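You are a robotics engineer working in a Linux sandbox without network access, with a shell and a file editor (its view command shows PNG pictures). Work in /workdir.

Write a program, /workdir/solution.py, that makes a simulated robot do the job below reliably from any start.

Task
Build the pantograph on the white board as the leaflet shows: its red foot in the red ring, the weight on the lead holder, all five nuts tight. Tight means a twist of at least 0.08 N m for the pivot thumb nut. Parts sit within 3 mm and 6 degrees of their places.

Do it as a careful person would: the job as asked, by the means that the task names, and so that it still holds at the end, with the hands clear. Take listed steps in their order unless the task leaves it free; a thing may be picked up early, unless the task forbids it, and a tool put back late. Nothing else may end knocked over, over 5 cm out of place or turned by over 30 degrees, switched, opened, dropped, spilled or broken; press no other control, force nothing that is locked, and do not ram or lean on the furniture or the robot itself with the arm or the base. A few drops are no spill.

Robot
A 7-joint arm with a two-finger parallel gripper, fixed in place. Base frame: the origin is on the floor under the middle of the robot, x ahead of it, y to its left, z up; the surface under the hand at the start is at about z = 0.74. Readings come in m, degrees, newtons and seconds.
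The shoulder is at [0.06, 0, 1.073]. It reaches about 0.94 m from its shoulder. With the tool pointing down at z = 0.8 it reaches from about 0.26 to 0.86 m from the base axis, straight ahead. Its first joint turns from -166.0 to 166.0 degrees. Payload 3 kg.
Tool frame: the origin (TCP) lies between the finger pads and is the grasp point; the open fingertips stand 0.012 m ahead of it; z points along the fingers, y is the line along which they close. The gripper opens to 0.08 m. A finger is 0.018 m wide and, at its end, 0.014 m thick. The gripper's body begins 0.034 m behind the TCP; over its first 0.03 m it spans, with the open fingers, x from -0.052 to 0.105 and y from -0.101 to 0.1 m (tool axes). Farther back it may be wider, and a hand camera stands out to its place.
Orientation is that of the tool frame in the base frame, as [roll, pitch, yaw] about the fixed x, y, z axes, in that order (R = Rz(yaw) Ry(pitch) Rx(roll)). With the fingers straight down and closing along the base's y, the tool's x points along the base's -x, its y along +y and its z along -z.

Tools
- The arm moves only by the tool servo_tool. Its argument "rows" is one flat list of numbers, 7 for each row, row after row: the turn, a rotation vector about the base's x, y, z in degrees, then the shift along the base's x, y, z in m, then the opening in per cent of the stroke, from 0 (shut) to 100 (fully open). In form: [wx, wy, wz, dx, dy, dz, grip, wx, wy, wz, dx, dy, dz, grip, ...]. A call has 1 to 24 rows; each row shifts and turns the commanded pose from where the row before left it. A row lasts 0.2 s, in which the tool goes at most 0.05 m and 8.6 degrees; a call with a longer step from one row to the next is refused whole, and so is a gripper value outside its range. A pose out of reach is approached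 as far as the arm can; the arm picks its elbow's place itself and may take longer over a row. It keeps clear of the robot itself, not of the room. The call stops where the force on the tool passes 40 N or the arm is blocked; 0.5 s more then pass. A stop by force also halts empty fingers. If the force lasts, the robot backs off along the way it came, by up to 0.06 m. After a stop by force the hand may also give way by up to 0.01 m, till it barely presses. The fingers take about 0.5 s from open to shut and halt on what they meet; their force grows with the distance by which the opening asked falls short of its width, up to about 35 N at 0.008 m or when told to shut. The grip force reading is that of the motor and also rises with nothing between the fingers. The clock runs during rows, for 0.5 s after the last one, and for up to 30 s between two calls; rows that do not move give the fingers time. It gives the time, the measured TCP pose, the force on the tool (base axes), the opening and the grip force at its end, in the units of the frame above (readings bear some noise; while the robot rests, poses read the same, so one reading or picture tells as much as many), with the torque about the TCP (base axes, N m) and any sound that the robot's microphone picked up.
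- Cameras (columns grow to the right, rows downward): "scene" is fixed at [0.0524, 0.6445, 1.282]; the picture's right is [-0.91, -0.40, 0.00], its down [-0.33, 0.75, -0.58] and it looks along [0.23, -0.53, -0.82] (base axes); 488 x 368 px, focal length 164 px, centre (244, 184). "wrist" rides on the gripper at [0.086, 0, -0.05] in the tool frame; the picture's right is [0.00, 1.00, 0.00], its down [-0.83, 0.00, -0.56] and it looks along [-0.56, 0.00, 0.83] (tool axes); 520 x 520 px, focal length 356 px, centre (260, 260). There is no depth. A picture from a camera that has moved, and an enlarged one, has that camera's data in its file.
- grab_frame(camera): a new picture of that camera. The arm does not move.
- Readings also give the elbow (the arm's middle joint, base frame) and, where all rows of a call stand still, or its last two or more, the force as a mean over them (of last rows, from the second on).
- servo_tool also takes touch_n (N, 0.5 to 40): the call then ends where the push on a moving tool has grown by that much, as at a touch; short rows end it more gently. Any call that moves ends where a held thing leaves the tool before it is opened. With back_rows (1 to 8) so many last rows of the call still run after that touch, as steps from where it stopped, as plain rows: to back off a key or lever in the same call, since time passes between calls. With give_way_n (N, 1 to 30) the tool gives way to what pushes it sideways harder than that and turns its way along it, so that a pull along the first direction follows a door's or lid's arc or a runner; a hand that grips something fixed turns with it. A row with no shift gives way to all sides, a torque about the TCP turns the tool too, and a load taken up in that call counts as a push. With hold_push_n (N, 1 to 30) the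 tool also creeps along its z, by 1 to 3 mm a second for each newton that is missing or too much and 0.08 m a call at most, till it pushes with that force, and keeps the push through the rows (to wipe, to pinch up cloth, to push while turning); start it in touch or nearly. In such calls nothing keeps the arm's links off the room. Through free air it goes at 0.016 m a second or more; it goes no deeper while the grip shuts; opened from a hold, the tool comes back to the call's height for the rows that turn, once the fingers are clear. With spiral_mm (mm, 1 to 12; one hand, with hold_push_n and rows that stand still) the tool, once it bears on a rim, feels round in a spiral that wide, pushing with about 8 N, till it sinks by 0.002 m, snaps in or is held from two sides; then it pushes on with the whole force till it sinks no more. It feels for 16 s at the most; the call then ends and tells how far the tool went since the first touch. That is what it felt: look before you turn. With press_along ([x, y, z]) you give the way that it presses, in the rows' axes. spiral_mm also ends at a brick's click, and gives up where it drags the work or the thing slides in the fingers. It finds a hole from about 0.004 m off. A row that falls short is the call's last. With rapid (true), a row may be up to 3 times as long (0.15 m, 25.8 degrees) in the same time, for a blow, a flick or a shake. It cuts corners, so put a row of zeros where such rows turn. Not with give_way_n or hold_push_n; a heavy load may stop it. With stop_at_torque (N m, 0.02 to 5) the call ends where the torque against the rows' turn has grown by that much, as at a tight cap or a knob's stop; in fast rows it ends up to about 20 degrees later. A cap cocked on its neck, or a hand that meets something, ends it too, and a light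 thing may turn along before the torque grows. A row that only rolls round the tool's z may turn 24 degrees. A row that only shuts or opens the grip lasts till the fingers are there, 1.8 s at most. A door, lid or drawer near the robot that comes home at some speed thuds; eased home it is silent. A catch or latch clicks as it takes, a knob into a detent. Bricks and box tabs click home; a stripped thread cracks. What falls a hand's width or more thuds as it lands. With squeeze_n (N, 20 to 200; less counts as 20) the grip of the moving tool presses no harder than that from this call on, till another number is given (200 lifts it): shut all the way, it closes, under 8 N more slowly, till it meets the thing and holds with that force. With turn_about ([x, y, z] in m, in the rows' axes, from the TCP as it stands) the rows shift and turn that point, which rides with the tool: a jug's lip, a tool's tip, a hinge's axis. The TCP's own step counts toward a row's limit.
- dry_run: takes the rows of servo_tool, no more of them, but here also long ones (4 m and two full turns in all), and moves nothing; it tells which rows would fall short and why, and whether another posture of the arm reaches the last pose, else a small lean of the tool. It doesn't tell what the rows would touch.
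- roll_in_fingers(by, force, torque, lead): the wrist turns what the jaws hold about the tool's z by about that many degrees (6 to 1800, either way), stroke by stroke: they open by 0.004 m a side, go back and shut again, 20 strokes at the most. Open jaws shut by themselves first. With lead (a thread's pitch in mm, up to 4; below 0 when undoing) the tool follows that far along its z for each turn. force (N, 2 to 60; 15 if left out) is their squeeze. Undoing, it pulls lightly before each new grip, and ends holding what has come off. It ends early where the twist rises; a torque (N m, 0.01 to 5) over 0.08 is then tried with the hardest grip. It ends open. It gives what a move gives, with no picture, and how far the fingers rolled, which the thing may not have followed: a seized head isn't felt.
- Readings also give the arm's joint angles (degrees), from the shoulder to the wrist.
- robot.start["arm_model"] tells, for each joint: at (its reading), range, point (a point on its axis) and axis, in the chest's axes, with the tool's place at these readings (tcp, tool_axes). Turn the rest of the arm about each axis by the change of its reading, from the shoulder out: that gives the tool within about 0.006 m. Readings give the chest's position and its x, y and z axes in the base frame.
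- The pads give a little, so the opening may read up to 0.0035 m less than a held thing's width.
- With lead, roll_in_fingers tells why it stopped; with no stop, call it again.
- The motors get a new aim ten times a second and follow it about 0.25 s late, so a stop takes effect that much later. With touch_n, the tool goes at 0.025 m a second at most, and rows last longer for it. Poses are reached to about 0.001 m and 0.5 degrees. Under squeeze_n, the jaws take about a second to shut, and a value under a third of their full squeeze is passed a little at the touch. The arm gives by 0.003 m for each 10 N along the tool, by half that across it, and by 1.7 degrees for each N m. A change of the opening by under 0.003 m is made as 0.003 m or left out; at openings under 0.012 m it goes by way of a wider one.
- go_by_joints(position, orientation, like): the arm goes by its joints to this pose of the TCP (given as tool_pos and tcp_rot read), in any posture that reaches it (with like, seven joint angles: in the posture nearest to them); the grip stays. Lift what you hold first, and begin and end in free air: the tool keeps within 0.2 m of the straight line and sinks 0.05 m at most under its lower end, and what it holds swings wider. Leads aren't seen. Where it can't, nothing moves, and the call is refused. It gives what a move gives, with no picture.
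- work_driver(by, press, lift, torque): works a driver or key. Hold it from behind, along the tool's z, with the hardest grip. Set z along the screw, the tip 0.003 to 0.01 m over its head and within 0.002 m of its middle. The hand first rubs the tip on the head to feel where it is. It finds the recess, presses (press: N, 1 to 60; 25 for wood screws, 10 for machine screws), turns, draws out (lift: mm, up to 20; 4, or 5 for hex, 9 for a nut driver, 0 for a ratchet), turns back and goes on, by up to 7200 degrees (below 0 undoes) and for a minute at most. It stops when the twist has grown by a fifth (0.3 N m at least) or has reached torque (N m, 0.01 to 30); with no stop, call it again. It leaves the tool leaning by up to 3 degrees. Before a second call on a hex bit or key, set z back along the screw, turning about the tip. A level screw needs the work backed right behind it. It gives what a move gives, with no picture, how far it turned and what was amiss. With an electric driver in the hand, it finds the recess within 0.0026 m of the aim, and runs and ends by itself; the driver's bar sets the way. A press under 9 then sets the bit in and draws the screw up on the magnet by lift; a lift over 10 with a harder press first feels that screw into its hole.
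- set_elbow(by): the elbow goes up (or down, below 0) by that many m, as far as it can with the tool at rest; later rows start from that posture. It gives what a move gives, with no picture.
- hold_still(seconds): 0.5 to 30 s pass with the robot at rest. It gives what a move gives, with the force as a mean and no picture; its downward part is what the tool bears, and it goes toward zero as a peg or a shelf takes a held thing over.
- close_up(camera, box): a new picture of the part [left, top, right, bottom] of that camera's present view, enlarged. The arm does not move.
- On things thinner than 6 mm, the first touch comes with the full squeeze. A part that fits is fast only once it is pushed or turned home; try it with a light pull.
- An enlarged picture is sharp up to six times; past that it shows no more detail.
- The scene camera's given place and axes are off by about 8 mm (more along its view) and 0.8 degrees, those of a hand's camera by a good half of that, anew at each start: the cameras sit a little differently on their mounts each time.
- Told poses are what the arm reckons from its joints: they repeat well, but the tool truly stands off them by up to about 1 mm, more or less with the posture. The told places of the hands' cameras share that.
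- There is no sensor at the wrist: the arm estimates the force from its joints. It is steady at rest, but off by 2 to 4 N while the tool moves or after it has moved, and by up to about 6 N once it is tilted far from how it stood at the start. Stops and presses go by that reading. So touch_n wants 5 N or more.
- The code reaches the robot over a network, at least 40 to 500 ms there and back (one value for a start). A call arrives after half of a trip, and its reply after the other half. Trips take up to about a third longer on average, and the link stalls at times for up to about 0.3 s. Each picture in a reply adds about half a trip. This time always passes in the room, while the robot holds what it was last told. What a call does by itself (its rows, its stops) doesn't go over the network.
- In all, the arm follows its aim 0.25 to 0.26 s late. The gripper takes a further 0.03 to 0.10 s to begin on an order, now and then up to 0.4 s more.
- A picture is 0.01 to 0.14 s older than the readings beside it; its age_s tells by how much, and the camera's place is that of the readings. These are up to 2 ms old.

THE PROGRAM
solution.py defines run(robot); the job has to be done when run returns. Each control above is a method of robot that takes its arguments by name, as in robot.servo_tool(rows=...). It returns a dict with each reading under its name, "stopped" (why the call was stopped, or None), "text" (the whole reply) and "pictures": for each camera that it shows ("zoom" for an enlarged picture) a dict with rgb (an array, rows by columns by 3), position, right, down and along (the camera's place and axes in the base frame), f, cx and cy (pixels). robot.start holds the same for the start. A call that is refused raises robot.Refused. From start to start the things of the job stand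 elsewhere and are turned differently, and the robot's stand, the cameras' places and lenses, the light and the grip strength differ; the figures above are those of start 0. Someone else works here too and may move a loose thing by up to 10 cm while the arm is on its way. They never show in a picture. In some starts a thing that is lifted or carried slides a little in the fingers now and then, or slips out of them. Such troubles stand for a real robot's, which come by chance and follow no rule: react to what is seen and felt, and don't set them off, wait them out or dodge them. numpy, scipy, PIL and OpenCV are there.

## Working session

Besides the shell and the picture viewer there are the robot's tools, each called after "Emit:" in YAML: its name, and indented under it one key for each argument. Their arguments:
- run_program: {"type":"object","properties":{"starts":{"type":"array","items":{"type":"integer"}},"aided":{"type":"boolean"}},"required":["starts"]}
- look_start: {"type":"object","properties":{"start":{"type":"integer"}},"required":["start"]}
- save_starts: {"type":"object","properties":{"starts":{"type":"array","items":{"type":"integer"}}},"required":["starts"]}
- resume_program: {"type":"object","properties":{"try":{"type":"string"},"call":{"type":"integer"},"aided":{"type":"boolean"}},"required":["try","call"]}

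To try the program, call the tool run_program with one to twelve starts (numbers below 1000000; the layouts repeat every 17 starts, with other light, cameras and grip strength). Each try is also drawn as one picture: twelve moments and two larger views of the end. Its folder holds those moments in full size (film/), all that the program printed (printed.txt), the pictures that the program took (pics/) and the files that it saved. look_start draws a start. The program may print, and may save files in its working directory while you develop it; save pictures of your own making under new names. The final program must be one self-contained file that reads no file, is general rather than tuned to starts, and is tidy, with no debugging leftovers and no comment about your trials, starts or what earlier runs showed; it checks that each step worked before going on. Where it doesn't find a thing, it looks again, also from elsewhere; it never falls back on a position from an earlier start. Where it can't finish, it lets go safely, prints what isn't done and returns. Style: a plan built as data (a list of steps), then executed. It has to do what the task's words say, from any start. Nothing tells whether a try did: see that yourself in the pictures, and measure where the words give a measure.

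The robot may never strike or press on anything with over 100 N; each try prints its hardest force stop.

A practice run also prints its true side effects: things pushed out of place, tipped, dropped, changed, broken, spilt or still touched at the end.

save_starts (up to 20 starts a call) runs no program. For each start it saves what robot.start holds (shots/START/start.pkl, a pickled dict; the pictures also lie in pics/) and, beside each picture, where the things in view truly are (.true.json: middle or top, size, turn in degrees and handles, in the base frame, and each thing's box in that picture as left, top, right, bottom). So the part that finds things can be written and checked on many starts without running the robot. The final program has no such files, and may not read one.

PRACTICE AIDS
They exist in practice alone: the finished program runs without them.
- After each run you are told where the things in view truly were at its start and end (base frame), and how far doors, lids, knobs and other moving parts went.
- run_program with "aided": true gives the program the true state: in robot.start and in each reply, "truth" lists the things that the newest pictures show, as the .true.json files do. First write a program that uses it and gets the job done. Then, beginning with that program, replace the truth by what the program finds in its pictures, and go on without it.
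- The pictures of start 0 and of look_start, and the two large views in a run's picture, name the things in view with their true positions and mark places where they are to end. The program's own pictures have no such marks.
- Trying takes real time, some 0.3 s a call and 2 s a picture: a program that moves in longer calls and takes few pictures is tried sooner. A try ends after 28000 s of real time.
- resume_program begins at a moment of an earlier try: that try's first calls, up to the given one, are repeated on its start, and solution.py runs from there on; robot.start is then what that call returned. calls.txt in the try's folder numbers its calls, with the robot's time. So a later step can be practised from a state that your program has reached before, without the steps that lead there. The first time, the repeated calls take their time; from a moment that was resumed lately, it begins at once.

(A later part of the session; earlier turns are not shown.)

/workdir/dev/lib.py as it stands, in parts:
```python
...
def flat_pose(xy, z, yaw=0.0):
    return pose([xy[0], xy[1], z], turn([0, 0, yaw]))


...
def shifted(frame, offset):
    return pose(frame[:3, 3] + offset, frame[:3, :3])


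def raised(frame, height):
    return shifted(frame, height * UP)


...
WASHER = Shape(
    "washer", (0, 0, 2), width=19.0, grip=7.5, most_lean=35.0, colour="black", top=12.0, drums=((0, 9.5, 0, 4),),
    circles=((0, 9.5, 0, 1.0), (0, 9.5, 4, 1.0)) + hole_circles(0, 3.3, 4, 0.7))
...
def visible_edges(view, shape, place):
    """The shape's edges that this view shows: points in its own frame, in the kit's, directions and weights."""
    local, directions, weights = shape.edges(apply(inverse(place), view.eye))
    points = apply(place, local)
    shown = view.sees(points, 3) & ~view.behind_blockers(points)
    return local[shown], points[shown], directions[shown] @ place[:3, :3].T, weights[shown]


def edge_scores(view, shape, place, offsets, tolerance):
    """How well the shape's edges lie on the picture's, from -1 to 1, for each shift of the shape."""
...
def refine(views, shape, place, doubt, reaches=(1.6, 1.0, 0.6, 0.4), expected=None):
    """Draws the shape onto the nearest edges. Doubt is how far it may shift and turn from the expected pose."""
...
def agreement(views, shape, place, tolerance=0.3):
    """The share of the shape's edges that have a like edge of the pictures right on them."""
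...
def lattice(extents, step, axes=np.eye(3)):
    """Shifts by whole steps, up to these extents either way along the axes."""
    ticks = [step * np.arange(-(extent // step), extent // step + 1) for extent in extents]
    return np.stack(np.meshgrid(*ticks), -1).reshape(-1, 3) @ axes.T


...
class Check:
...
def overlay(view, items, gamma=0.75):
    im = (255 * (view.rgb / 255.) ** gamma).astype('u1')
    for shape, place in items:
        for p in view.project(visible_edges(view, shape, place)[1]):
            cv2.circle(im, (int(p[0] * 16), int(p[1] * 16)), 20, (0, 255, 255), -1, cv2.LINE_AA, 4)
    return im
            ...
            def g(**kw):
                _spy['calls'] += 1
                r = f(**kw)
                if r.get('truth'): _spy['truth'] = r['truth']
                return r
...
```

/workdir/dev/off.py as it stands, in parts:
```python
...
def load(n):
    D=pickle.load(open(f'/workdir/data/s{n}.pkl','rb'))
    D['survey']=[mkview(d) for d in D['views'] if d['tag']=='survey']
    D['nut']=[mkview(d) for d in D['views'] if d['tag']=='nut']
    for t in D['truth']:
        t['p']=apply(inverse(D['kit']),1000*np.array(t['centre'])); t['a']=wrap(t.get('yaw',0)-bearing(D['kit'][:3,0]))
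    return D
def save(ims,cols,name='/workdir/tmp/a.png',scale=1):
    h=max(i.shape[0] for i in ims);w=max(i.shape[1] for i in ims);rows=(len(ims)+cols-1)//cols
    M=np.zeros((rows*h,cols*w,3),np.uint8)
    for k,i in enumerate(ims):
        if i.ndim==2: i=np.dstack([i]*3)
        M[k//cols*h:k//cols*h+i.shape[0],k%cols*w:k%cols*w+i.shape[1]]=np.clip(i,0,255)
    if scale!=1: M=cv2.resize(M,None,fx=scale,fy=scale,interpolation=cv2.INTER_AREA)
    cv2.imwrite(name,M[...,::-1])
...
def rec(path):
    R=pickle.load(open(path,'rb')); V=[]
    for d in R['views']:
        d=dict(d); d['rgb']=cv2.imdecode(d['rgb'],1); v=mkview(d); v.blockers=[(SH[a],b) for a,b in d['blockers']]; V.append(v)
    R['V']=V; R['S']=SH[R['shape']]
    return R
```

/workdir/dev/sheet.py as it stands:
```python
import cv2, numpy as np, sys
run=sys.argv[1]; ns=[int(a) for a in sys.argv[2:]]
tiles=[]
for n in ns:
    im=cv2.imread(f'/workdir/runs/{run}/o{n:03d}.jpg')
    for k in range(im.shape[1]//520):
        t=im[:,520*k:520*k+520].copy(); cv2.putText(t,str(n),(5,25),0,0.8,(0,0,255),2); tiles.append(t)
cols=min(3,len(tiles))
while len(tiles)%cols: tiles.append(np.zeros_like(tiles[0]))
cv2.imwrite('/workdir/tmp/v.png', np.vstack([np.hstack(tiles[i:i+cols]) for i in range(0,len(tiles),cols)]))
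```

View /workdir/tmp/v.png

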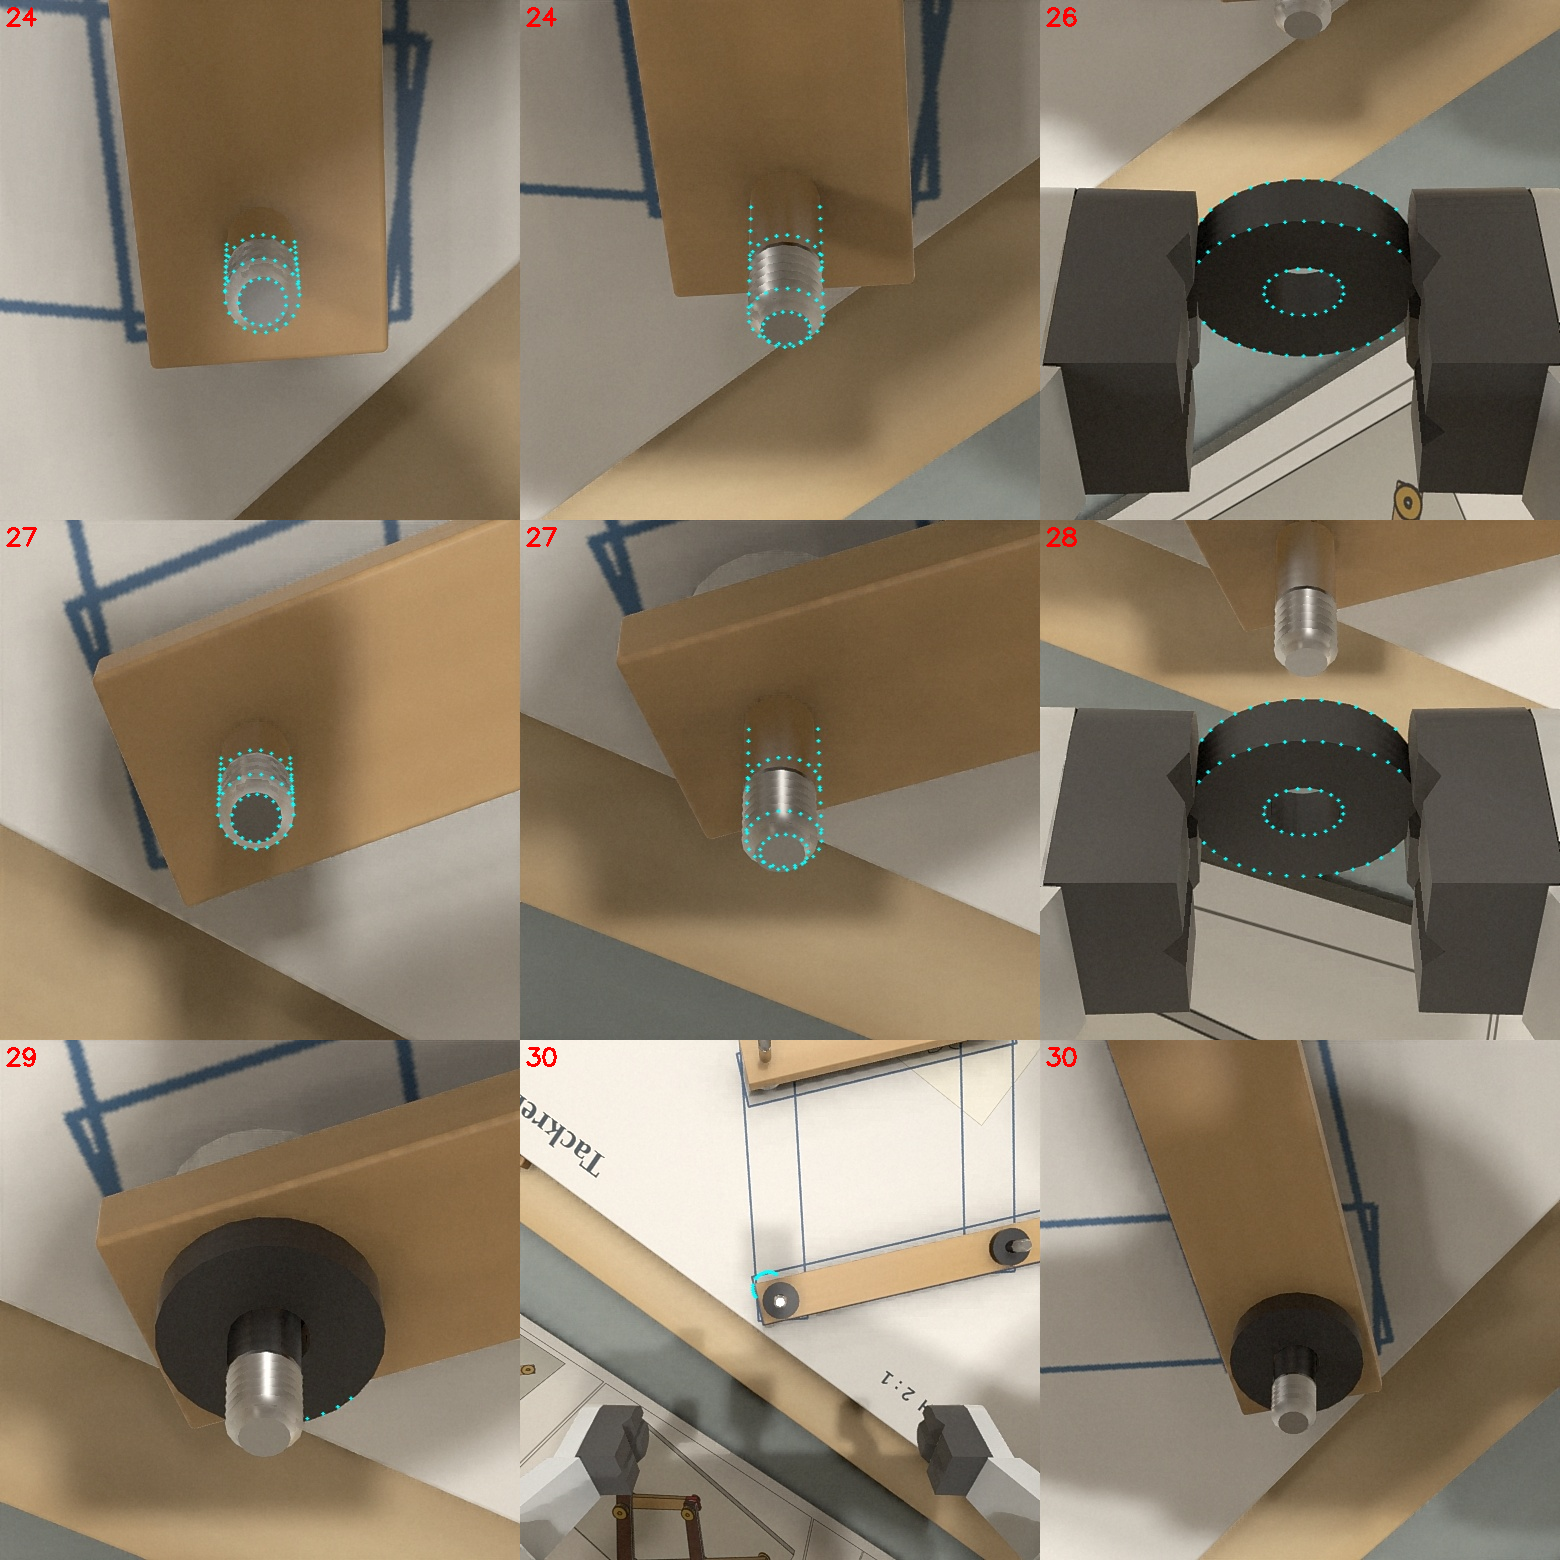

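```bash
cd /workdir && python3 - <<'E'
import sys; sys.path.insert(0,'dev')
from off import *
R=rec('runs/027_start67/r029.pkl')
for s,p in R['V'][0].blockers: print(s.name,p[:3,3].round())
import glob
for s in (0,51,54,55,56,57,58,59,60,61,63,66,67):
    try: S=pickle.load(open(f'shots/{s}/start.pkl','rb'))
    except Exception: continue
    p=S['pictures']['scene']; print(s,p['position'],np.round(p['along'],2), S.get('chest position'))
E
grep -h '^stock' runs/027_start67/trace.txt | head -1 | sed 's/np.float64//g' | cut -c1-900; ls runs/027_start67/film; grep -l 'leant on' runs/*/trace.txt
```

```text
long pale bar [-155.  -74.    9.]
short pale bar [  0. -74.   9.]
washer [-78.  17.  15.]
0 [0.0524 0.6445 1.282 ] [ 0.23 -0.53 -0.82] [0.0001, 0.0001, 1.0729]
51 [ 0.4049 -0.6411  1.4478] [ 0.46  0.85 -0.26] [-0.0, -0.0001, 1.0731]
54 [0.2231 0.6448 1.2825] [ 0.31 -0.49 -0.81] [-0.0, 0.0001, 1.0731]
55 [ 0.4021 -0.491   1.4456] [ 0.2   0.86 -0.47] [-0.0001, 0.0, 1.073]
56 [ 0.3968 -0.4913  1.2856] [-0.31  0.83 -0.47] [0.0, -0.0001, 1.0731]
57 [0.4024 0.6458 1.4412] [ 0.23 -0.4  -0.89] [0.0, 0.0, 1.0731]
58 [ 0.3975 -0.4925  1.4441] [-0.24  0.71 -0.66] [0.0, -0.0001, 1.0731]
59 [ 0.3989 -0.4902  1.2874] [-0.1   0.93 -0.35] [0.0001, -0.0001, 1.0729]
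60 [ 0.223  -0.4928  1.444 ] [ 0.28  0.69 -0.66] [-0.0001, -0.0001, 1.073]
61 [ 0.2224 -0.4909  1.2858] [ 0.24  0.86 -0.45] [-0.0001, 0.0001, 1.0731]
63 [0.219  0.6477 1.2804] [-0.09 -0.22 -0.97] [0.0, 0.0, 1.073]
66 [0.2212 0.6434 1.2829] [ 0.11 -0.62 -0.77] [-0.0001, -0.0001, 1.0731]
67 [0.2213 0.6435 1.2824] [ 0.13 -0.62 -0.77] [0.0001, -0.0001, 1.0731]
stock [('long dark bar', (0.9), 250, 1), ('long pale bar', (0.8), -249, 1), ('short dark bar', (0.9), 315, -59), ('short pale bar', (0.8), -419, -155), ('nut', 1.8, 397, 150), ('nut', 1.7, 385, -59), ('washer', 1.7, -384, -104), ('washer', 1.7, -384, 76), ('nut', 1.6, 355, 4), ('washer', 1.5, -384, -44), ('nut', 1.5, 310, 57), ('weight', 1.5, 330, 158), ('washer', 1.5, -384, 16), ('nut', 0.9, 260, -172), ('weight', 0.7, -305, -230), ('lead holder', 0.5, -315, 111)]
00_0s.png
01_28s.png
02_48s.png
03_90s.png
04_108s.png
05_139s.png
06_164s.png
07_207s.png
08_245s.png
09_310s.png
10_365s.png
11_446s.png
runs/027_start67/trace.txt
```

View /workdir/start0/pics/000_scene.png

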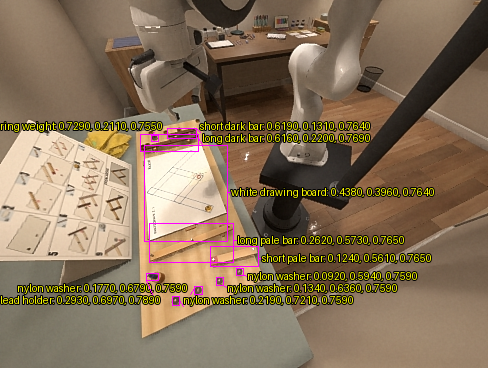

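```bash
cd /workdir && cat > tmp/t15.py <<'E'
import sys; sys.path.insert(0,'dev')
from off import *
R=rec('runs/027_start67/r029.pkl'); V=R['V']; g=raised(R['before'],2)
print(g[:3,3], V[0].eye, len(visible_edges(V[0],WASHER,g)[0]))
off=lattice((2.5,2.5,5),.8); sc=edge_scores(V[0],WASHER,g,off,.8)
for i in np.argsort(-sc)[:6]: print(off[i].round(1),sc[i].round(3))
p=shifted(g,off[sc.argmax()])
for r in (1.6,1,.6,.4):
    p=refine(V,WASHER,p,[1.2,1.2,4,.5,.5,1],(r,),g); print(p[:3,3].round(2),len(visible_edges(V[0],WASHER,p)[0]),agreement(V,WASHER,p))
save([overlay(V[0],[(WASHER,g)]),overlay(V[0],[(WASHER,shifted(g,off[sc.argmax()]))]),overlay(V[0],[(WASHER,flat_pose((0,108.8),15.5))])],3,'tmp/a.png')
print(agreement(V,WASHER,refine(V,WASHER,flat_pose((0,108.8),16),[1.2,1.2,4,.5,.5,1])))
E
python3 tmp/t15.py
```

```text
[  0.16663261 108.38891337  17.        ] [ 43.72673924  31.76014767 130.00710818] 65
[-2.4  2.4 -4.8] 0.911
[-1.6  0.8 -2.4] 0.904
[-0.8  0.  -0.8] 0.896
[-0.8  0.  -1.6] 0.892
[-1.6  1.6 -3.2] 0.892
[-1.6  1.6 -4. ] 0.889
[ -2.23 110.79  12.2 ] 4 0.0
[ -2.23 110.79  12.2 ] 4 0.0
[ -2.23 110.79  12.2 ] 4 0.0
[ -2.23 110.79  12.2 ] 4 0.0
0.9356027061300497
```

```bash
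cd /workdir && grep -v '^   #' runs/027_start63/trace.txt | grep -v '^stroke\|seated nut' | cut -c1-165 | sed -n '/STEP nut tight on the post/,$p' | head -50
```

```text
STEP nut tight on the post
055 inspect nut fit 0.84 at [360.3  60.7 -10. ] yaw 0.00 tilt 0.0 ERR [0.5 0.8 0.2] tilt 0 turn 125.0
056 before grasp nut fit 0.96 at [358.9  59.7 -10.2] yaw 0.00 tilt 0.1 d [-1.43 -0.91 -0.15] [-0.11 -0.02  0.  ] ERR [-0.9 -0.1  0. ] tilt 0 turn 125.0
057 in hand nut fit 0.91 at [358.1  59.7   8.4] yaw 105.29 tilt 0.2 d [0.26 1.58 0.47] [0.03 0.13 0.  ] ERR [-1.7 -0.2  0.6] tilt 0 turn 127.0
058 seat post in its hole fit 0.84 at [-153.3  -74.9    1.4] yaw -0.00 tilt 0.0 d [1.65 0.05 1.36] [ 0.04 -0.01 -0.  ]
059 in hand nut fit 0.89 at [-153.4  -74.2   32.6] yaw -120.09 tilt 0.3 d [-0.05  0.    0.02] [-0.05  0.12  0.  ] ERR [ 1.5 -0.9  0.8] tilt 0 turn -99.0
hover miss [-0.08  0.18  7.86] [-0.02  0.21 -0.09]
lowered 4.76
twist 0.0 h -105.5
twist 0.0 h -64.1
twist 0.01 h -91.8
twist 0.3 h -67.8
twist 0.28 h -68.1
TIGHT ERR [1.2 1.  0.6] tilt 0 turn 48.0
STEP nut tight on the left stud
068 inspect nut fit 0.89 at [398.2 114.5 -10. ] yaw 0.00 tilt 0.0 ERR [-1.2 -0.5  0.2] tilt 0 turn 59.0
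069 before grasp nut fit 0.93 at [397.9 115.1 -10.1] yaw 0.00 tilt 0.1 d [-0.26  0.63 -0.1 ] [-0.11  0.    0.  ] ERR [-1.4  0.1  0.1] tilt 0 turn 59.0
070 in hand nut fit 0.93 at [397.2 114.6   8.8] yaw 89.71 tilt 0.2 d [0.34 1.59 0.17] [-0.06  0.02 -0.  ] ERR [-1.4  0.3  1. ] tilt 0 turn 66.0
071 seat stud in its hole fit 0.85 at [-73.6  17.4   0.4] yaw 0.00 tilt 0.0 d [3.93 0.83 0.36] [-0.01 -0.    0.  ]
072 in hand nut fit 0.89 at [-74.3  17.9  41.2] yaw -134.76 tilt 0.1 d [ 0.07  0.   -1.85] [-0.14  0.01 -0.  ] ERR [ 0.8 -1.4  0.4] tilt 0 turn -158.0
hover miss [ 0.38 -0.51  7.49] [ 0.14 -0.06  0.24]
lowered 4.99
twist 0.04 h -86.5
twist 0.01 h -78.0
twist 0.0 h -126.3
twist 0.0 h -122.3
twist 0.0 h -160.4
twist 0.01 h -173.9
twist 0.27 h -89.1
twist 0.27 h -88.0
TIGHT ERR [ 0.7  0.  -0.2] tilt 0 turn -17.0
STEP nut tight on the top stud
082 inspect nut fit 0.97 at [294.7  45.3 -10. ] yaw 0.00 tilt 0.0 ERR [-0.  -0.4  0.2] tilt 0 turn 146.0
083 before grasp nut fit 0.95 at [293.   45.2 -10.1] yaw 0.00 tilt 0.1 d [-1.73 -0.05 -0.06] [-0.04 -0.04  0.  ] ERR [-1.8 -0.4  0.1] tilt 0 turn 146.0
084 in hand nut fit 0.92 at [293.1  44.9   8.6] yaw 134.98 tilt 0.3 d [0.23 1.53 0.66] [-0.12  0.3   0.  ] ERR [-1.7 -0.8  0.8] tilt 0 turn 147.0
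085 seat stud in its hole fit 0.21 at [  1.5 114.4  -0.1] yaw -0.00 tilt 0.0 d [ 1.53  6.21 -0.11] [ 0.   -0.01 -0.  ]
TROUBLE the stud in its hole is not seen in its place
STEP nut tight on the top stud
registered [ 7.19  5.5  -0.  ]
086 review long pale bar fit 0.76 at [-155.4  -74.     8. ] yaw 47.63 tilt 0.2 d [ 0.39 -3.54 -0.4 ] [-0.08  0.2  -2.14] ERR [-0.1  0.1 -0.7] yaw 0.58 tilt 0
087 review short pale bar fit 0.68 at [  2.  -77.1   8. ] yaw 47.83 tilt 0.8 d [-0.43 -4.93  0.84] [ 0.15 -0.82 -1.94] ERR [-0.   0.   0.5] yaw 0.78 tilt 7
088 review long dark bar fit 0.66 at [  5.4 105.3  19. ] yaw -50.15 tilt 0.0 d [5.78 1.44 0.05] [-0.01 -0.03 -0.38] ERR [-1.7  2.7 -1.2] yaw -0.20 tilt 1
089 review short dark bar fit 0.81 at [-73.8  15.3  19. ] yaw -50.80 tilt 0.3 d [ 3.4   0.89 -0.28] [ 0.02  0.25 -1.02] ERR [ 0.4 -0.5 -0.6] yaw 0.15 tilt 1
090 review nut fit 0.84 at [-155.6  -74.6   15. ] yaw -0.29 tilt 0.4 d [-0.52  0.35  0.02] [ 0.15  0.41 -0.29] ERR [-0.5  0.   0.2] tilt 0 turn 48.0
091 review nut fit 0.34 at [-72.3  14.4  26. ] yaw 0.00 tilt 0.3 d [ 5.22 -2.23  0.02] [-0.07  0.33  0.  ] ERR [ 2.2 -0.1  0.2] tilt 0 turn -17.0
TROUBLE the nut is no longer in its place
STEP nut tight on the left stud
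092 inspect nut fit 0.23 at [-128.8   84.4    8.4] yaw 6.62 tilt 63.6 ERR [-55.5  75.2 -20.7] tilt 0 turn -17.0
093 inspect nut fit 0.76 at [-290.7  -15.6  -10. ] yaw -0.00 tilt 0.0 ERR [-0.6 -0.9  0.2] tilt 0 turn 134.0
094 before grasp nut fit 0.88 at [-291.3  -16.4  -10. ] yaw -0.00 tilt 0.1 d [-0.6  -0.84  0.02] [-0.07 -0.03 -0.  ] ERR [-1.2 -1.7  0.2] tilt 0 turn 134.0
```

```bash
cd /workdir && for s in 55 56 57 58 59 60 61 63 66 67; do f=runs/027_start$s/trace.txt; echo "$s: y $(grep 'in hand nut\|in hand washer' $f | awk -F' d ' '{print $2}' | awk '{gsub(/[\[\]]/,""); print $2}' | sort -n | tail -1) | $(grep '^touched' $f | cut -c9-120) | $(grep '^registered' $f | head -3 | cut -c12-40 | tr '\n' ' ') | strokes $(grep -c '^stroke' $f) tight $(grep -c '^TIGHT' $f)"; done; grep -h '^twist' runs/027_*/trace.txt | awk '{print $2}' | sort -n | uniq -c | awk '{printf "%s:%s ", $2, $1}'
```

```text
55: y 0.57 | 0.262 [367.17 324.69 759.53] -45.0 [ 86.66  -4.91 -56.77] [0.35 0.23 0.03] | [ 1.4  -0.02 -0.  ] [-0.25 -0.13  0.  ] [ 0.24 -0.1   0.  ]  | strokes 37 tight 5
56: y 0.09 | 0.269 [403.28 430.9  759.6 ] -45.01 [ 82.15   0.39 -50.2 ] [ 0.25  0.22 -0.23] | [ 0.49  0.23 -0.  ] [-0.2  -0.26 -0.  ] [ 0.72 -0.18  0.  ]  | strokes 36 tight 5
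57: y 0.18 | 0.167 [508.94 324.96 758.79] -45.09 [ 86.33   1.78 -48.74] [ 0.05  0.58 -0.18] | [ 0.3  -0.12 -0.  ] [ 0.66 -0.12  0.  ] [-0.12  0.19  0.  ]  | strokes 41 tight 5
58: y 0.04 | 0.554 [474.01 430.52 758.46] -45.11 [ 84.23   2.08 -48.55] [-0.03 -0.4  -0.22] | [ 1.16  1.51 -0.  ] [0.03 0.15 0.  ] [ 0.34 -1.06 -0.  ]  | strokes 29 tight 4
59: y 0.4 | 0.282 [509.39 395.51 759.6 ] -45.05 [ 87.26   2.8  -54.7 ] [ 0.4  -0.35  0.19] | [30.17 36.88 -0.  ] [ -32.52 -208.28   -0.  ] [ 0.42  0.02 -0.  ]  | strokes 15 tight 2
60: y 0.36 | 0.278 [437.9  324.52 759.52] -45.02 [ 89.27   3.26 -51.04] [-0.65  0.16 -0.19] | [ 0.7   0.77 -0.  ] [ 0.27  0.55 -0.  ] [-0.24 -0.15 -0.  ]  | strokes 34 tight 5
61: y 0.46 | 0.277 [544.54 289.7  759.27] -45.02 [ 87.6   -2.09 -51.58] [ 0.27  0.16 -0.2 ] | [ 1.53  0.11 -0.  ] [-0.03 -0.17 -0.  ] [0.24 0.26 0.  ]  | strokes 39 tight 5
63: y 1.59 | 0.259 [402.37 431.26 759.2 ] -45.03 [ 88.11   3.98 -56.18] [ 0.13 -0.67 -0.03] | [ 7.19  5.5  -0.  ] [-0.23 -0.59 -0.  ] [-1.01 -0.03 -0.  ]  | strokes 17 tight 2
66: y 0.83 | 0.238 [473.28 290.71 759.56] -44.93 [ 91.     0.84 -56.2 ] [0.05 0.08 0.24] | [-0.13  0.01 -0.  ] [ 0.13  0.11 -0.  ] [-0.1   0.07 -0.  ]  | strokes 0 tight 0
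67: y 0.45 | 0.251 [473.68 288.66 758.75] -45.13 [ 87.45  -0.31 -54.67] [-0.17 -0.24  0.16] | [ 0.46  0.29 -0.  ] [-0.09  0.24 -0.  ]  | strokes 0 tight 0
-0.13:1 -0.06:2 -0.04:3 -0.03:1 -0.02:1 -0.01:4 0.0:15 0.01:10 0.02:8 0.03:6 0.04:3 0.05:1 0.07:1 0.08:5 0.09:4 0.1:2 0.11:2 0.12:5 0.13:5 0.14:3 0.15:5 0.16:5 0.17:1 0.18:3 0.2:3 0.21:1 0.22:1 0.23:1 0.25:1 0.26:3 0.27:4 0.28:5 0.3:5 0.31:3 0.32:2 0.33:4 0.34:3 0.36:1 0.37:1 0.38:3 0.4:1 0.41:2 0.42:1 0.45:3 0.46:1 0.49:1 0.52:1 0.57:1 
```

```bash
cd /workdir && grep -v '^   #' runs/027_start61/trace.txt | grep -v '^stroke\|seated nut\|^twist' | cut -c1-165 | sed -n '/STEP bars straight/,$p' | head -24; echo; grep -v '^   #' runs/027_start63/trace.txt | grep 'seat stud in\|review long pale\|registered' | cut -c1-130 | tail -12
```

```text
STEP bars straight on their outline
registered [ 1.53  0.11 -0.  ]
132 review long pale bar fit 0.83 at [-155.1  -74.2    8. ] yaw 48.40 tilt 0.1 d [ 0.48 -2.25  0.05] [ 0.06 -0.02 -1.37] ERR [ 0.2  0.5 -0.2] yaw 0.24 tilt 0
133 review short pale bar fit 0.82 at [  0.5 -75.9   8. ] yaw 47.62 tilt 0.1 d [-0.41 -3.18  0.03] [ 0.06 -0.03 -2.15] ERR [-0.2  0.4 -0.2] yaw 0.47 tilt 1
134 review long dark bar fit 0.77 at [  4.6 105.2  19. ] yaw -50.11 tilt 0.1 d [ 5.31  0.84 -0.34] [ 0.02  0.14 -0.33] ERR [ 0.2  0.4 -0.6] yaw -0.26 tilt 0
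135 review short dark bar fit 0.86 at [-75.6  16.6  19. ] yaw -50.20 tilt 0.1 d [1.2  0.98 0.06] [-0.   -0.05 -0.43] ERR [ 0.2  0.6 -0.2] yaw 0.64 tilt 0
136 review nut fit 0.00 at [-158.9  -80.6   15. ] yaw 0.00 tilt 0.6 d [-3.88 -5.68 -0.  ] [ 0.56  0.2  -0.  ] ERR [-3.5 -5.7  0.3] tilt 0 turn 55.0
TROUBLE the nut is no longer in its place
STEP nut tight on the post
137 inspect nut fit 0.44 at [-78.7  14.2   5.3] yaw 45.98 tilt 96.2 ERR [ -6.9   3.7 -27.1] tilt 0 turn -76.0
138 inspect nut fit 0.06 at [-327.2  105.4  -18.6] yaw -17.02 tilt 69.1 ERR [-169.2  185.4  -37.2] tilt 0 turn 55.0
139 inspect nut fit 0.15 at [317.6  86.7  28.8] yaw 107.86 tilt 123.7 ERR [240.7  71.7  -6.3] tilt 1 turn -88.0
140 inspect nut fit 0.15 at [-420.6 -190.5  -14.1] yaw -0.06 tilt 65.9 ERR [-265.2 -121.1  -32.4] tilt 0 turn 55.0
141 inspect nut fit 0.24 at [301.1 -92.2   2.4] yaw 0.00 tilt 180.0 ERR [ 219.9 -104.8  -35.4] tilt 1 turn -88.0
stock [('washer', 0.8, 179, -238), ('weight', 0.8, -321, 116), ('lead holder', 0.4, -316, 109), ('weight', 1.7, 298, 116), ('weight', 0.8, 185, -66), ('weight', 0.8,
stock [('weight', 1.3, 297, 116), ('weight', 0.9, -113, -213), ('weight', 0.9, 162, -210), ('weight', 0.9, 445, -233), ('nut', 0.6, 161, -210), ('lead holder', 0.5, 
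142 inspect nut fit 0.11 at [ 164.2 -216.9  -22.8] yaw 0.04 tilt 56.0 ERR [ 164.  -136.   -51.1] tilt 1 turn 123.0
stock [('weight', 0.9, -113, -213), ('weight', 1.7, 297, 116), ('weight', 1.0, 343, -230), ('nut', 0.9, -55, 26), ('weight', 0.7, -310, -230), ('nut', 0.5, -80, 5), 
143 inspect nut fit 0.58 at [-60.   31.4  -0. ] yaw -0.00 tilt 0.0 ERR [ 15.7  16.3 -25.7] tilt 0 turn -76.0
TROUBLE no nut was found
STEP nut tight on the post
stock [('weight', 1.7, 297, 117), ('weight', 0.9, 322, -224), ('nut', 0.6, 321, -219), ('lead holder', 0.4, -316, 111)]
144 inspect nut fit 0.18 at [ 316.  -219.2  -15.8] yaw 0.31 tilt 64.3 ERR [ 234.6 -226.5  -44.9] tilt 1 turn -88.0
stock [('weight', 1.3, 297, 116), ('weight', 0.9, 161, -212), ('weight', 0.9, -113, -212), ('weight', 0.8, 446, -234), ('lead holder', 0.5, -314, 110)]

registered [ 0.36  0.08 -0.  ]
152 review long pale bar fit 0.68 at [-155.7  -74.5    8. ] yaw 49.62 tilt 0.2 d [-0.06  0.61 -0.37] [-0.08  0.18 -0.15] ERR [-1. 
160 seat stud in its hole fit 0.30 at [-74.1  22.2   0.4] yaw 0.00 tilt 0.0 d [3.43 5.61 0.37] [0.   0.02 0.  ]
registered [-0.23  0.08 -0.  ]
161 review long pale bar fit 0.69 at [-155.2  -73.9    8. ] yaw 49.66 tilt 0.2 d [ 0.73  0.63 -0.38] [-0.08  0.18 -0.11] ERR [-0.7
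169 seat stud in its hole fit 0.31 at [-78.5  13.3  -0.5] yaw 0.00 tilt 0.0 d [-0.99 -3.37 -0.48] [0.02 0.   0.  ]
registered [ 0.21 -0.19 -0.  ]
170 review long pale bar fit 0.68 at [-155.5  -74.2    8. ] yaw 49.64 tilt 0.2 d [ 0.28  0.61 -0.37] [-0.08  0.18 -0.13] ERR [-0.8
178 seat stud in its hole fit 0.28 at [-72.3  23.3   0.5] yaw -0.00 tilt 0.0 d [5.19 6.67 0.54] [-0.    0.02  0.  ]
registered [-0.13  0.19 -0.  ]
179 review long pale bar fit 0.71 at [-155.3  -74.1    8. ] yaw 49.64 tilt 0.2 d [ 0.52  0.55 -0.36] [-0.08  0.18 -0.13] ERR [-0.7
187 seat stud in its hole fit 0.31 at [-74.3  21.6   0.1] yaw 0.00 tilt 0.0 d [3.17 4.96 0.08] [0.   0.02 0.  ]
```

```bash
cd /workdir && grep -il 'crack' runs/027_*/trace.txt; python3 dev/sheet.py 027_start61 136 137 >/dev/null; cp tmp/v.png tmp/a.png; python3 dev/sheet.py 027_start63 91 92 > /dev/null; python3 - <<'E'
import cv2,numpy as np
a=cv2.imread('/workdir/tmp/a.png');b=cv2.imread('/workdir/tmp/v.png'); print(a.shape,b.shape)
cv2.imwrite('/workdir/tmp/v.png',cv2.resize(np.vstack([a,b]),None,fx=.75,fy=.75,interpolation=cv2.INTER_AREA))
E
grep -v '^   #' runs/027_start59/trace.txt | grep -v '^twist' | cut -c1-150 | sed -n '/STEP nut tight on the top/,$p' | head -24
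```

```text
(520, 1560, 3) (520, 1560, 3)
STEP nut tight on the top stud
093 inspect nut fit 0.34 at [385.6 -59.2 -10. ] yaw -0.00 tilt 0.0 ERR [ -9.8 -75.2   0.6] tilt 0 turn -175.0
094 inspect nut fit 0.81 at [395.7  16.7 -10. ] yaw 0.00 tilt 0.0 ERR [0.4 0.7 0.6] tilt 0 turn -175.0
095 before grasp nut fit 0.92 at [395.3  16.1 -10.2] yaw 0.00 tilt 0.1 d [-0.4  -0.58 -0.18] [-0.1  -0.02  0.  ] ERR [-0.   0.1  0.4] tilt 0 turn -175
096 in hand nut fit 0.90 at [395.1  16.6   8. ] yaw 104.98 tilt 0.6 d [1.17 0.32 1.31] [-0.11  0.4   0.  ] ERR [-0.3  0.7  0.6] tilt 0 turn -175.0
097 seat stud in its hole fit 0.70 at [  7.5 104.4   0.5] yaw -0.00 tilt 0.0 d [ 7.48 -3.87  0.49] [-0.03 -0.   -0.  ]
098 in hand nut fit 0.92 at [  7.6 104.6  43.2] yaw -135.21 tilt 0.2 d [-0.01  0.04  0.03] [-0.05  0.3   0.  ] ERR [ 0.6 -0.9  0.8] tilt 1 turn -55.0
hover miss [-0.08  0.14  8.2 ] [-0.11 -0.07 -0.2 ]
lowered 4.6
099 seated nut fit 0.96 at [  8.1 105.   30.6] yaw -0.00 tilt 0.7 d [0.05 0.92 4.63] [ 0.73 -0.08 -0.  ] ERR [ 1.1 -0.5  1.2] tilt 0 turn 84.0
stroke 0 4.64
100 seated nut fit 0.08 at [  9.9 105.4  34. ] yaw -0.00 tilt 0.1 d [1.78 0.53 7.96] [-0.05  0.06 -0.  ] ERR [-12.  -38.9   4.6] tilt 0 turn 171.0
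TROUBLE the nut is not seen on its stud
STEP nut tight on the top stud
registered [30.17 36.88 -0.  ]
101 review long pale bar fit 0.59 at [-153.4  -73.9    8. ] yaw 50.87 tilt 0.4 d [1.8  1.73 0.85] [ 0.2  -0.4   1.09] ERR [6.5 7.8 1. ] yaw -0.57 tilt
102 review short pale bar fit 0.71 at [ -5. -80.   8.] yaw 51.30 tilt 0.2 d [-7.04  2.19  0.08] [-0.23 -0.09  1.53] ERR [0.3 0.  0.2] yaw -0.14 tilt 0
103 review long dark bar fit 0.31 at [  1.3 112.1  19. ] yaw -52.73 tilt 0.1 d [-2.27 -2.74  0.18] [ 0.05 -0.09 -2.96] ERR [5.3 2.7 1.3] yaw -3.17 til
TROUBLE the long dark bar is no longer in its place
STEP long dark bar on the top and right studs
104 inspect long dark bar fit 0.57 at [148.2 -80.4  18.3] yaw 130.11 tilt 0.5 ERR [ 1.  -0.9 -0.1] yaw -0.33 tilt 0
105 before grasp long dark bar fit 0.72 at [148.7 -80.6  18.3] yaw 130.00 tilt 0.5 d [-0.48 -0.44  0.02] [ 0.    0.01 -0.1 ] ERR [ 1.6 -1.  -0.1] yaw 
106 in hand long dark bar fit 0.64 at [146.4 -78.6  37. ] yaw 129.89 tilt 1.5 d [ 3.42 -0.43  0.15] [ 1.14 -0.15 -0.27] ERR [-0.6  2.6  1.9] yaw -0.54
TROUBLE the long dark bar is not in the fingers
```

View /workdir/tmp/v.png

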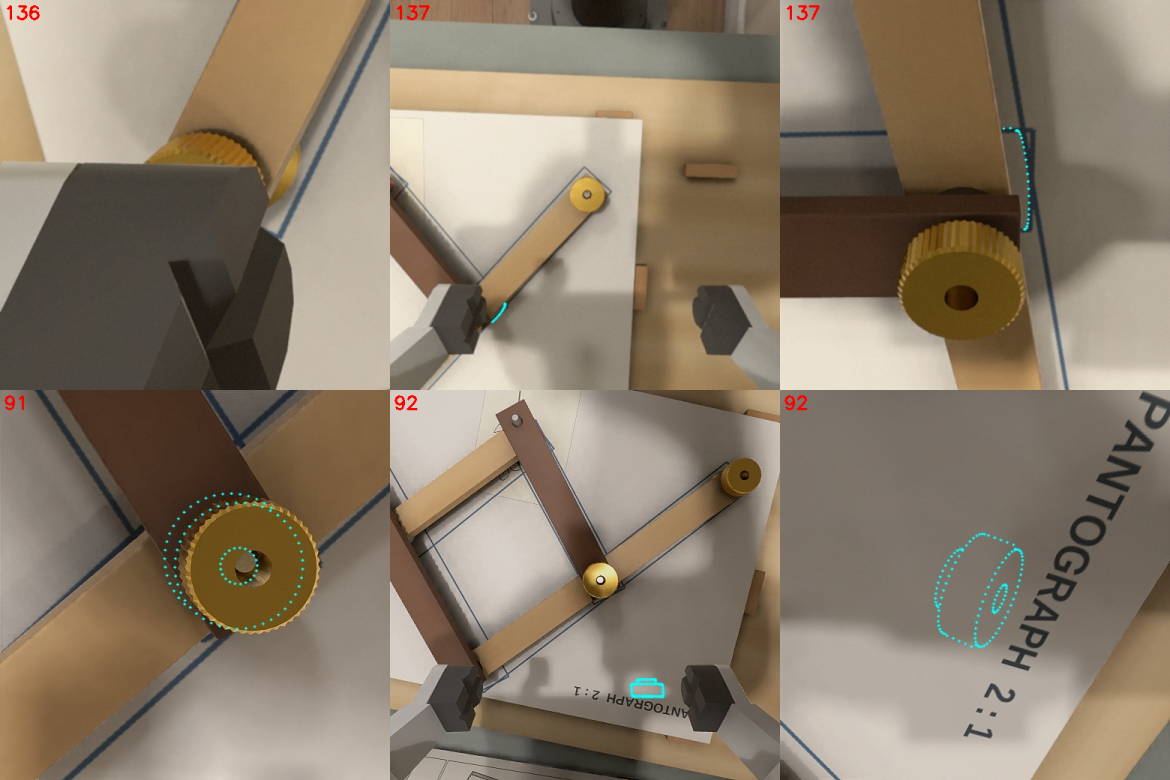

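```bash
cd /workdir && grep -n '^098 in hand' -A16 runs/027_start59/trace.txt | cut -c1-330; grep -n 'servo_tool' runs/027_start59/calls.txt | sed -n 1,2p | cut -c1-300
```

```text
515:098 in hand nut fit 0.92 at [  7.6 104.6  43.2] yaw -135.21 tilt 0.2 d [-0.01  0.04  0.03] [-0.05  0.3   0.  ] ERR [ 0.6 -0.9  0.8] tilt 1 turn -55.0
516-   # 487 835.1 servo_tool {'rows': 1} [  8.1 105.2  46.4] h-135.2 l0.1 F [-0.3, 1.4, -0.6] T [-0.01, 0.0, 0.07] w 0.0226 42.7 q 26 18 -128 
517-hover miss [-0.08  0.14  8.2 ] [-0.11 -0.07 -0.2 ]
518-   # 488 836.5 servo_tool {'rows': 3, 'touch_n': 6} [  8.4 105.1  42.8] h-135.2 l0.2 F [0.6, 0.6, 0.8] T [0.07, 0.1, 0.11] w 0.0224 42.9 q 26 18 -128 stopped in row 3: the force on the tool changed by as much as was asked; the commanded pose now lies on the row's line, as far along as the tool got
519-lowered 4.6
520-   # 489 842.0 servo_tool {'rows': 24, 'squeeze_n': 25} [  7.3 103.   42.6] h52.9 l0.4 F [-0.7, 0.9, -0.7] T [0.11, -0.28, 0.02] w 0.0226 26.1 q 52 -13 26 
521-   # 490 844.0 servo_tool {'rows': 6, 'squeeze_n': 25} [  7.2 103.5  42.5] h7.9 l0.1 F [0.2, 2.7, -1.1] T [-0.11, -0.06, -0.04] w 0.0226 26.7 q 58 -20 67 
522-   # 491 847.9 servo_tool {'rows': 15} [  6.9 104.2  41.8] h-82.9 l0.4 F [0.4, -0.6, -2.1] T [0.27, 0.06, 0.23] w 0.0356 0.1 q 19 27 -175 
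523-099 seated nut fit 0.96 at [  8.1 105.   30.6] yaw -0.00 tilt 0.7 d [0.05 0.92 4.63] [ 0.73 -0.08 -0.  ] ERR [ 1.1 -0.5  1.2] tilt 0 turn 84.0
524-   # 493 849.4 servo_tool {'rows': 1} [  7.8 104.9  41.1] h-83.8 l0.4 F [-1.4, 1.6, -1.2] T [0.11, -0.12, 0.17] w 0.0356 0.0 q 19 27 -174 
525-stroke 0 4.64
526-   # 494 853.6 servo_tool {'rows': 15, 'squeeze_n': 25, 'stop_at_torque': 0.16} [  8.2 104.3  40.8] h1.0 l0.1 F [0.4, 2.3, -0.1] T [-0.1, -0.03, -0.05] w 0.0229 24.9 q 60 -23 72 
527-   # 495 857.3 servo_tool {'rows': 15} [  4.5 102.6  39.5] h-83.2 l0.4 F [-9.2, -1.0, 1.8] T [0.12, 0.13, -0.08] w 0.0338 0.0 q 19 27 -175 
528-100 seated nut fit 0.08 at [  9.9 105.4  34. ] yaw -0.00 tilt 0.1 d [1.78 0.53 7.96] [-0.05  0.06 -0.  ] ERR [-12.  -38.9   4.6] tilt 0 turn 171.0
529-TROUBLE the nut is not seen on its stud
530-STEP nut tight on the top stud
531-   # 497 859.9 servo_tool {'rows': 1} [  2.1 100.9  39. ] h-83.0 l0.6 F [-3.0, 1.4, -1.0] T [0.03, 0.09, -0.09] w 0.0393 0.0 q 19 28 -175 
1:1 0.8 s servo_tool
3:3 5.0 s servo_tool
```

```bash
cd /workdir && grep -v '^   #\|^stock' runs/027_start54/trace.txt | cut -c1-175 | sed -n 4,22p; grep -n 'left the' runs/027_start54/trace.txt | cut -c1-120;  grep -v '^   #\|^stock' runs/027_start51/trace.txt | cut -c1-175 | sed -n 8,24p; python3 dev/sheet.py 027_start54 4 5 >/dev/null; cp tmp/v.png tmp/a.png; python3 dev/sheet.py 027_start51 4 6 > /dev/null; python3 - <<'E'
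import cv2,numpy as np
a=cv2.imread('/workdir/tmp/a.png');b=cv2.imread('/workdir/tmp/v.png'); print(a.shape,b.shape)
cv2.imwrite('/workdir/tmp/v.png',cv2.resize(np.vstack([a,b]),None,fx=.85,fy=.85,interpolation=cv2.INTER_AREA))
E
```

```text
touched 0.191 [473.33 361.3  758.81] -44.99 [ 93.73   5.9  -55.68] [-0.11 -0.25 -0.03]
STEP long pale bar on the post
001 inspect long pale bar fit 0.83 at [-223.8   90.    -1.3] yaw -92.60 tilt 0.6 ERR [-1.6  0.2  0.2] yaw 0.41 tilt 0
002 before grasp long pale bar fit 0.95 at [-223.9   89.8   -1.3] yaw -92.69 tilt 0.6 d [ 0.14 -0.32 -0.  ] [-0.  -0.  -0.1] ERR [-1.9  0.1  0.2] yaw 0.31 tilt 0
003 in hand long pale bar fit 0.93 at [-224.4   89.4   16.4] yaw -92.41 tilt 0.4 d [ 0.36 -0.45  0.31] [-0.4  -0.33  0.14] ERR [-1.1  0.4  1.6] yaw -0.40 tilt 0
TROUBLE the long pale bar is not in the fingers
STEP long pale bar on the post
004 inspect long pale bar fit 0.14 at [ 76.4 -46.9  17.1] yaw -178.77 tilt 41.3 ERR [44.2 10.4 30. ] yaw 33.23 tilt 90
005 inspect long pale bar fit 0.43 at [ 75.3 143.1  -1.5] yaw -179.79 tilt 0.4 ERR [ 41.  197.6  -4.4] yaw 32.22 tilt 90
006 inspect long pale bar fit 0.37 at [ 23.  138.5  20.9] yaw -179.82 tilt 91.0 ERR [-11.4 185.5  10.5] yaw 32.19 tilt 90
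007 inspect long pale bar fit 0.56 at [-341.1 -284.7   -1.9] yaw 83.61 tilt 0.2 ERR [-242.1 -110.6   -5.2] yaw -64.38 tilt 90
008 before grasp long pale bar fit 0.26 at [-342.8 -285.7   -1.9] yaw 83.27 tilt 0.2 d [-1.25  0.9   0.01] [ 0.    0.02 -0.33] ERR [-243.1 -111.7   -5.2] yaw -64.72 tilt 90
TROUBLE the long pale bar is no longer where it was
STEP long pale bar on the post
009 inspect long pale bar fit 0.57 at [-302.3   72.7   -1.9] yaw -96.14 tilt 0.0 ERR [-229.5    8.3   -5.5] yaw -64.13 tilt 90
010 before grasp long pale bar fit 0.17 at [-299.3   70.1   -2. ] yaw -96.88 tilt 0.1 d [ 2.22  1.67 -0.04] [ 0.   -0.04 -0.74] ERR [-228.1    5.9   -5.5] yaw -64.88 tilt 90
TROUBLE the long pale bar is no longer where it was
STEP long pale bar on the post
011 inspect long pale bar fit 0.55 at [-341.3 -284.7   -2. ] yaw 83.52 tilt 0.3 ERR [-242.2 -110.6   -5.2] yaw -64.47 tilt 90
39:   # 48 96.4 servo_tool {'rows': 18} [-152.1  -46.1   57.7] h-179.6 l0.6 F [0.5, 1.2, 1.0] T [-0.21, 0.13, -0.17] w 0
FORCED DROP long pale bar [-137.   16.   61.]
TROUBLE the long pale bar is not in the fingers
STEP long pale bar on the post
004 inspect long pale bar fit 0.44 at [-202.5  -69.8   -2.8] yaw 50.10 tilt 93.6 ERR [-15.6   4.8 -15.3] yaw 0.18 tilt 90
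005 inspect long pale bar fit 0.18 at [-284.8  143.7   -0.3] yaw 3.93 tilt 4.7 ERR [-50.3 129.7   5.7] yaw -45.98 tilt 90
006 inspect long pale bar fit 0.32 at [105.3 138.8  28.7] yaw -179.60 tilt 63.2 ERR [101.  122.5  22.5] yaw -49.51 tilt 90
TROUBLE no long pale bar was found
STEP long pale bar on the post
007 inspect long pale bar fit 0.38 at [-317.4  153.5   10.1] yaw 0.18 tilt 59.6 ERR [-81.7 138.1   2.2] yaw -49.73 tilt 90
008 inspect long pale bar fit 0.67 at [-199.1  -66.    10.8] yaw 49.97 tilt 90.6 ERR [-0.5 -1.1 -0.5] yaw 0.05 tilt 90
TROUBLE the long pale bar cannot be taken as it lies
STEP long pale bar on the post
009 inspect long pale bar fit 0.66 at [-199.   -65.6   11.3] yaw 49.95 tilt 90.6 ERR [-0.4 -0.7 -0.2] yaw 0.03 tilt 90
TROUBLE the long pale bar cannot be taken as it lies
STEP long pale bar on the post
010 inspect long pale bar fit 0.39 at [ 58.6 134.2  36.2] yaw -179.77 tilt 63.1 ERR [ 54.3 118.2  29.4] yaw -49.69 tilt 90
011 inspect long pale bar fit 0.32 at [-280.3  152.    12.8] yaw 3.98 tilt 59.5 ERR [-45.7 144.6  -8.7] yaw -45.93 tilt 90
(1040, 1560, 3) (1040, 1560, 3)
```

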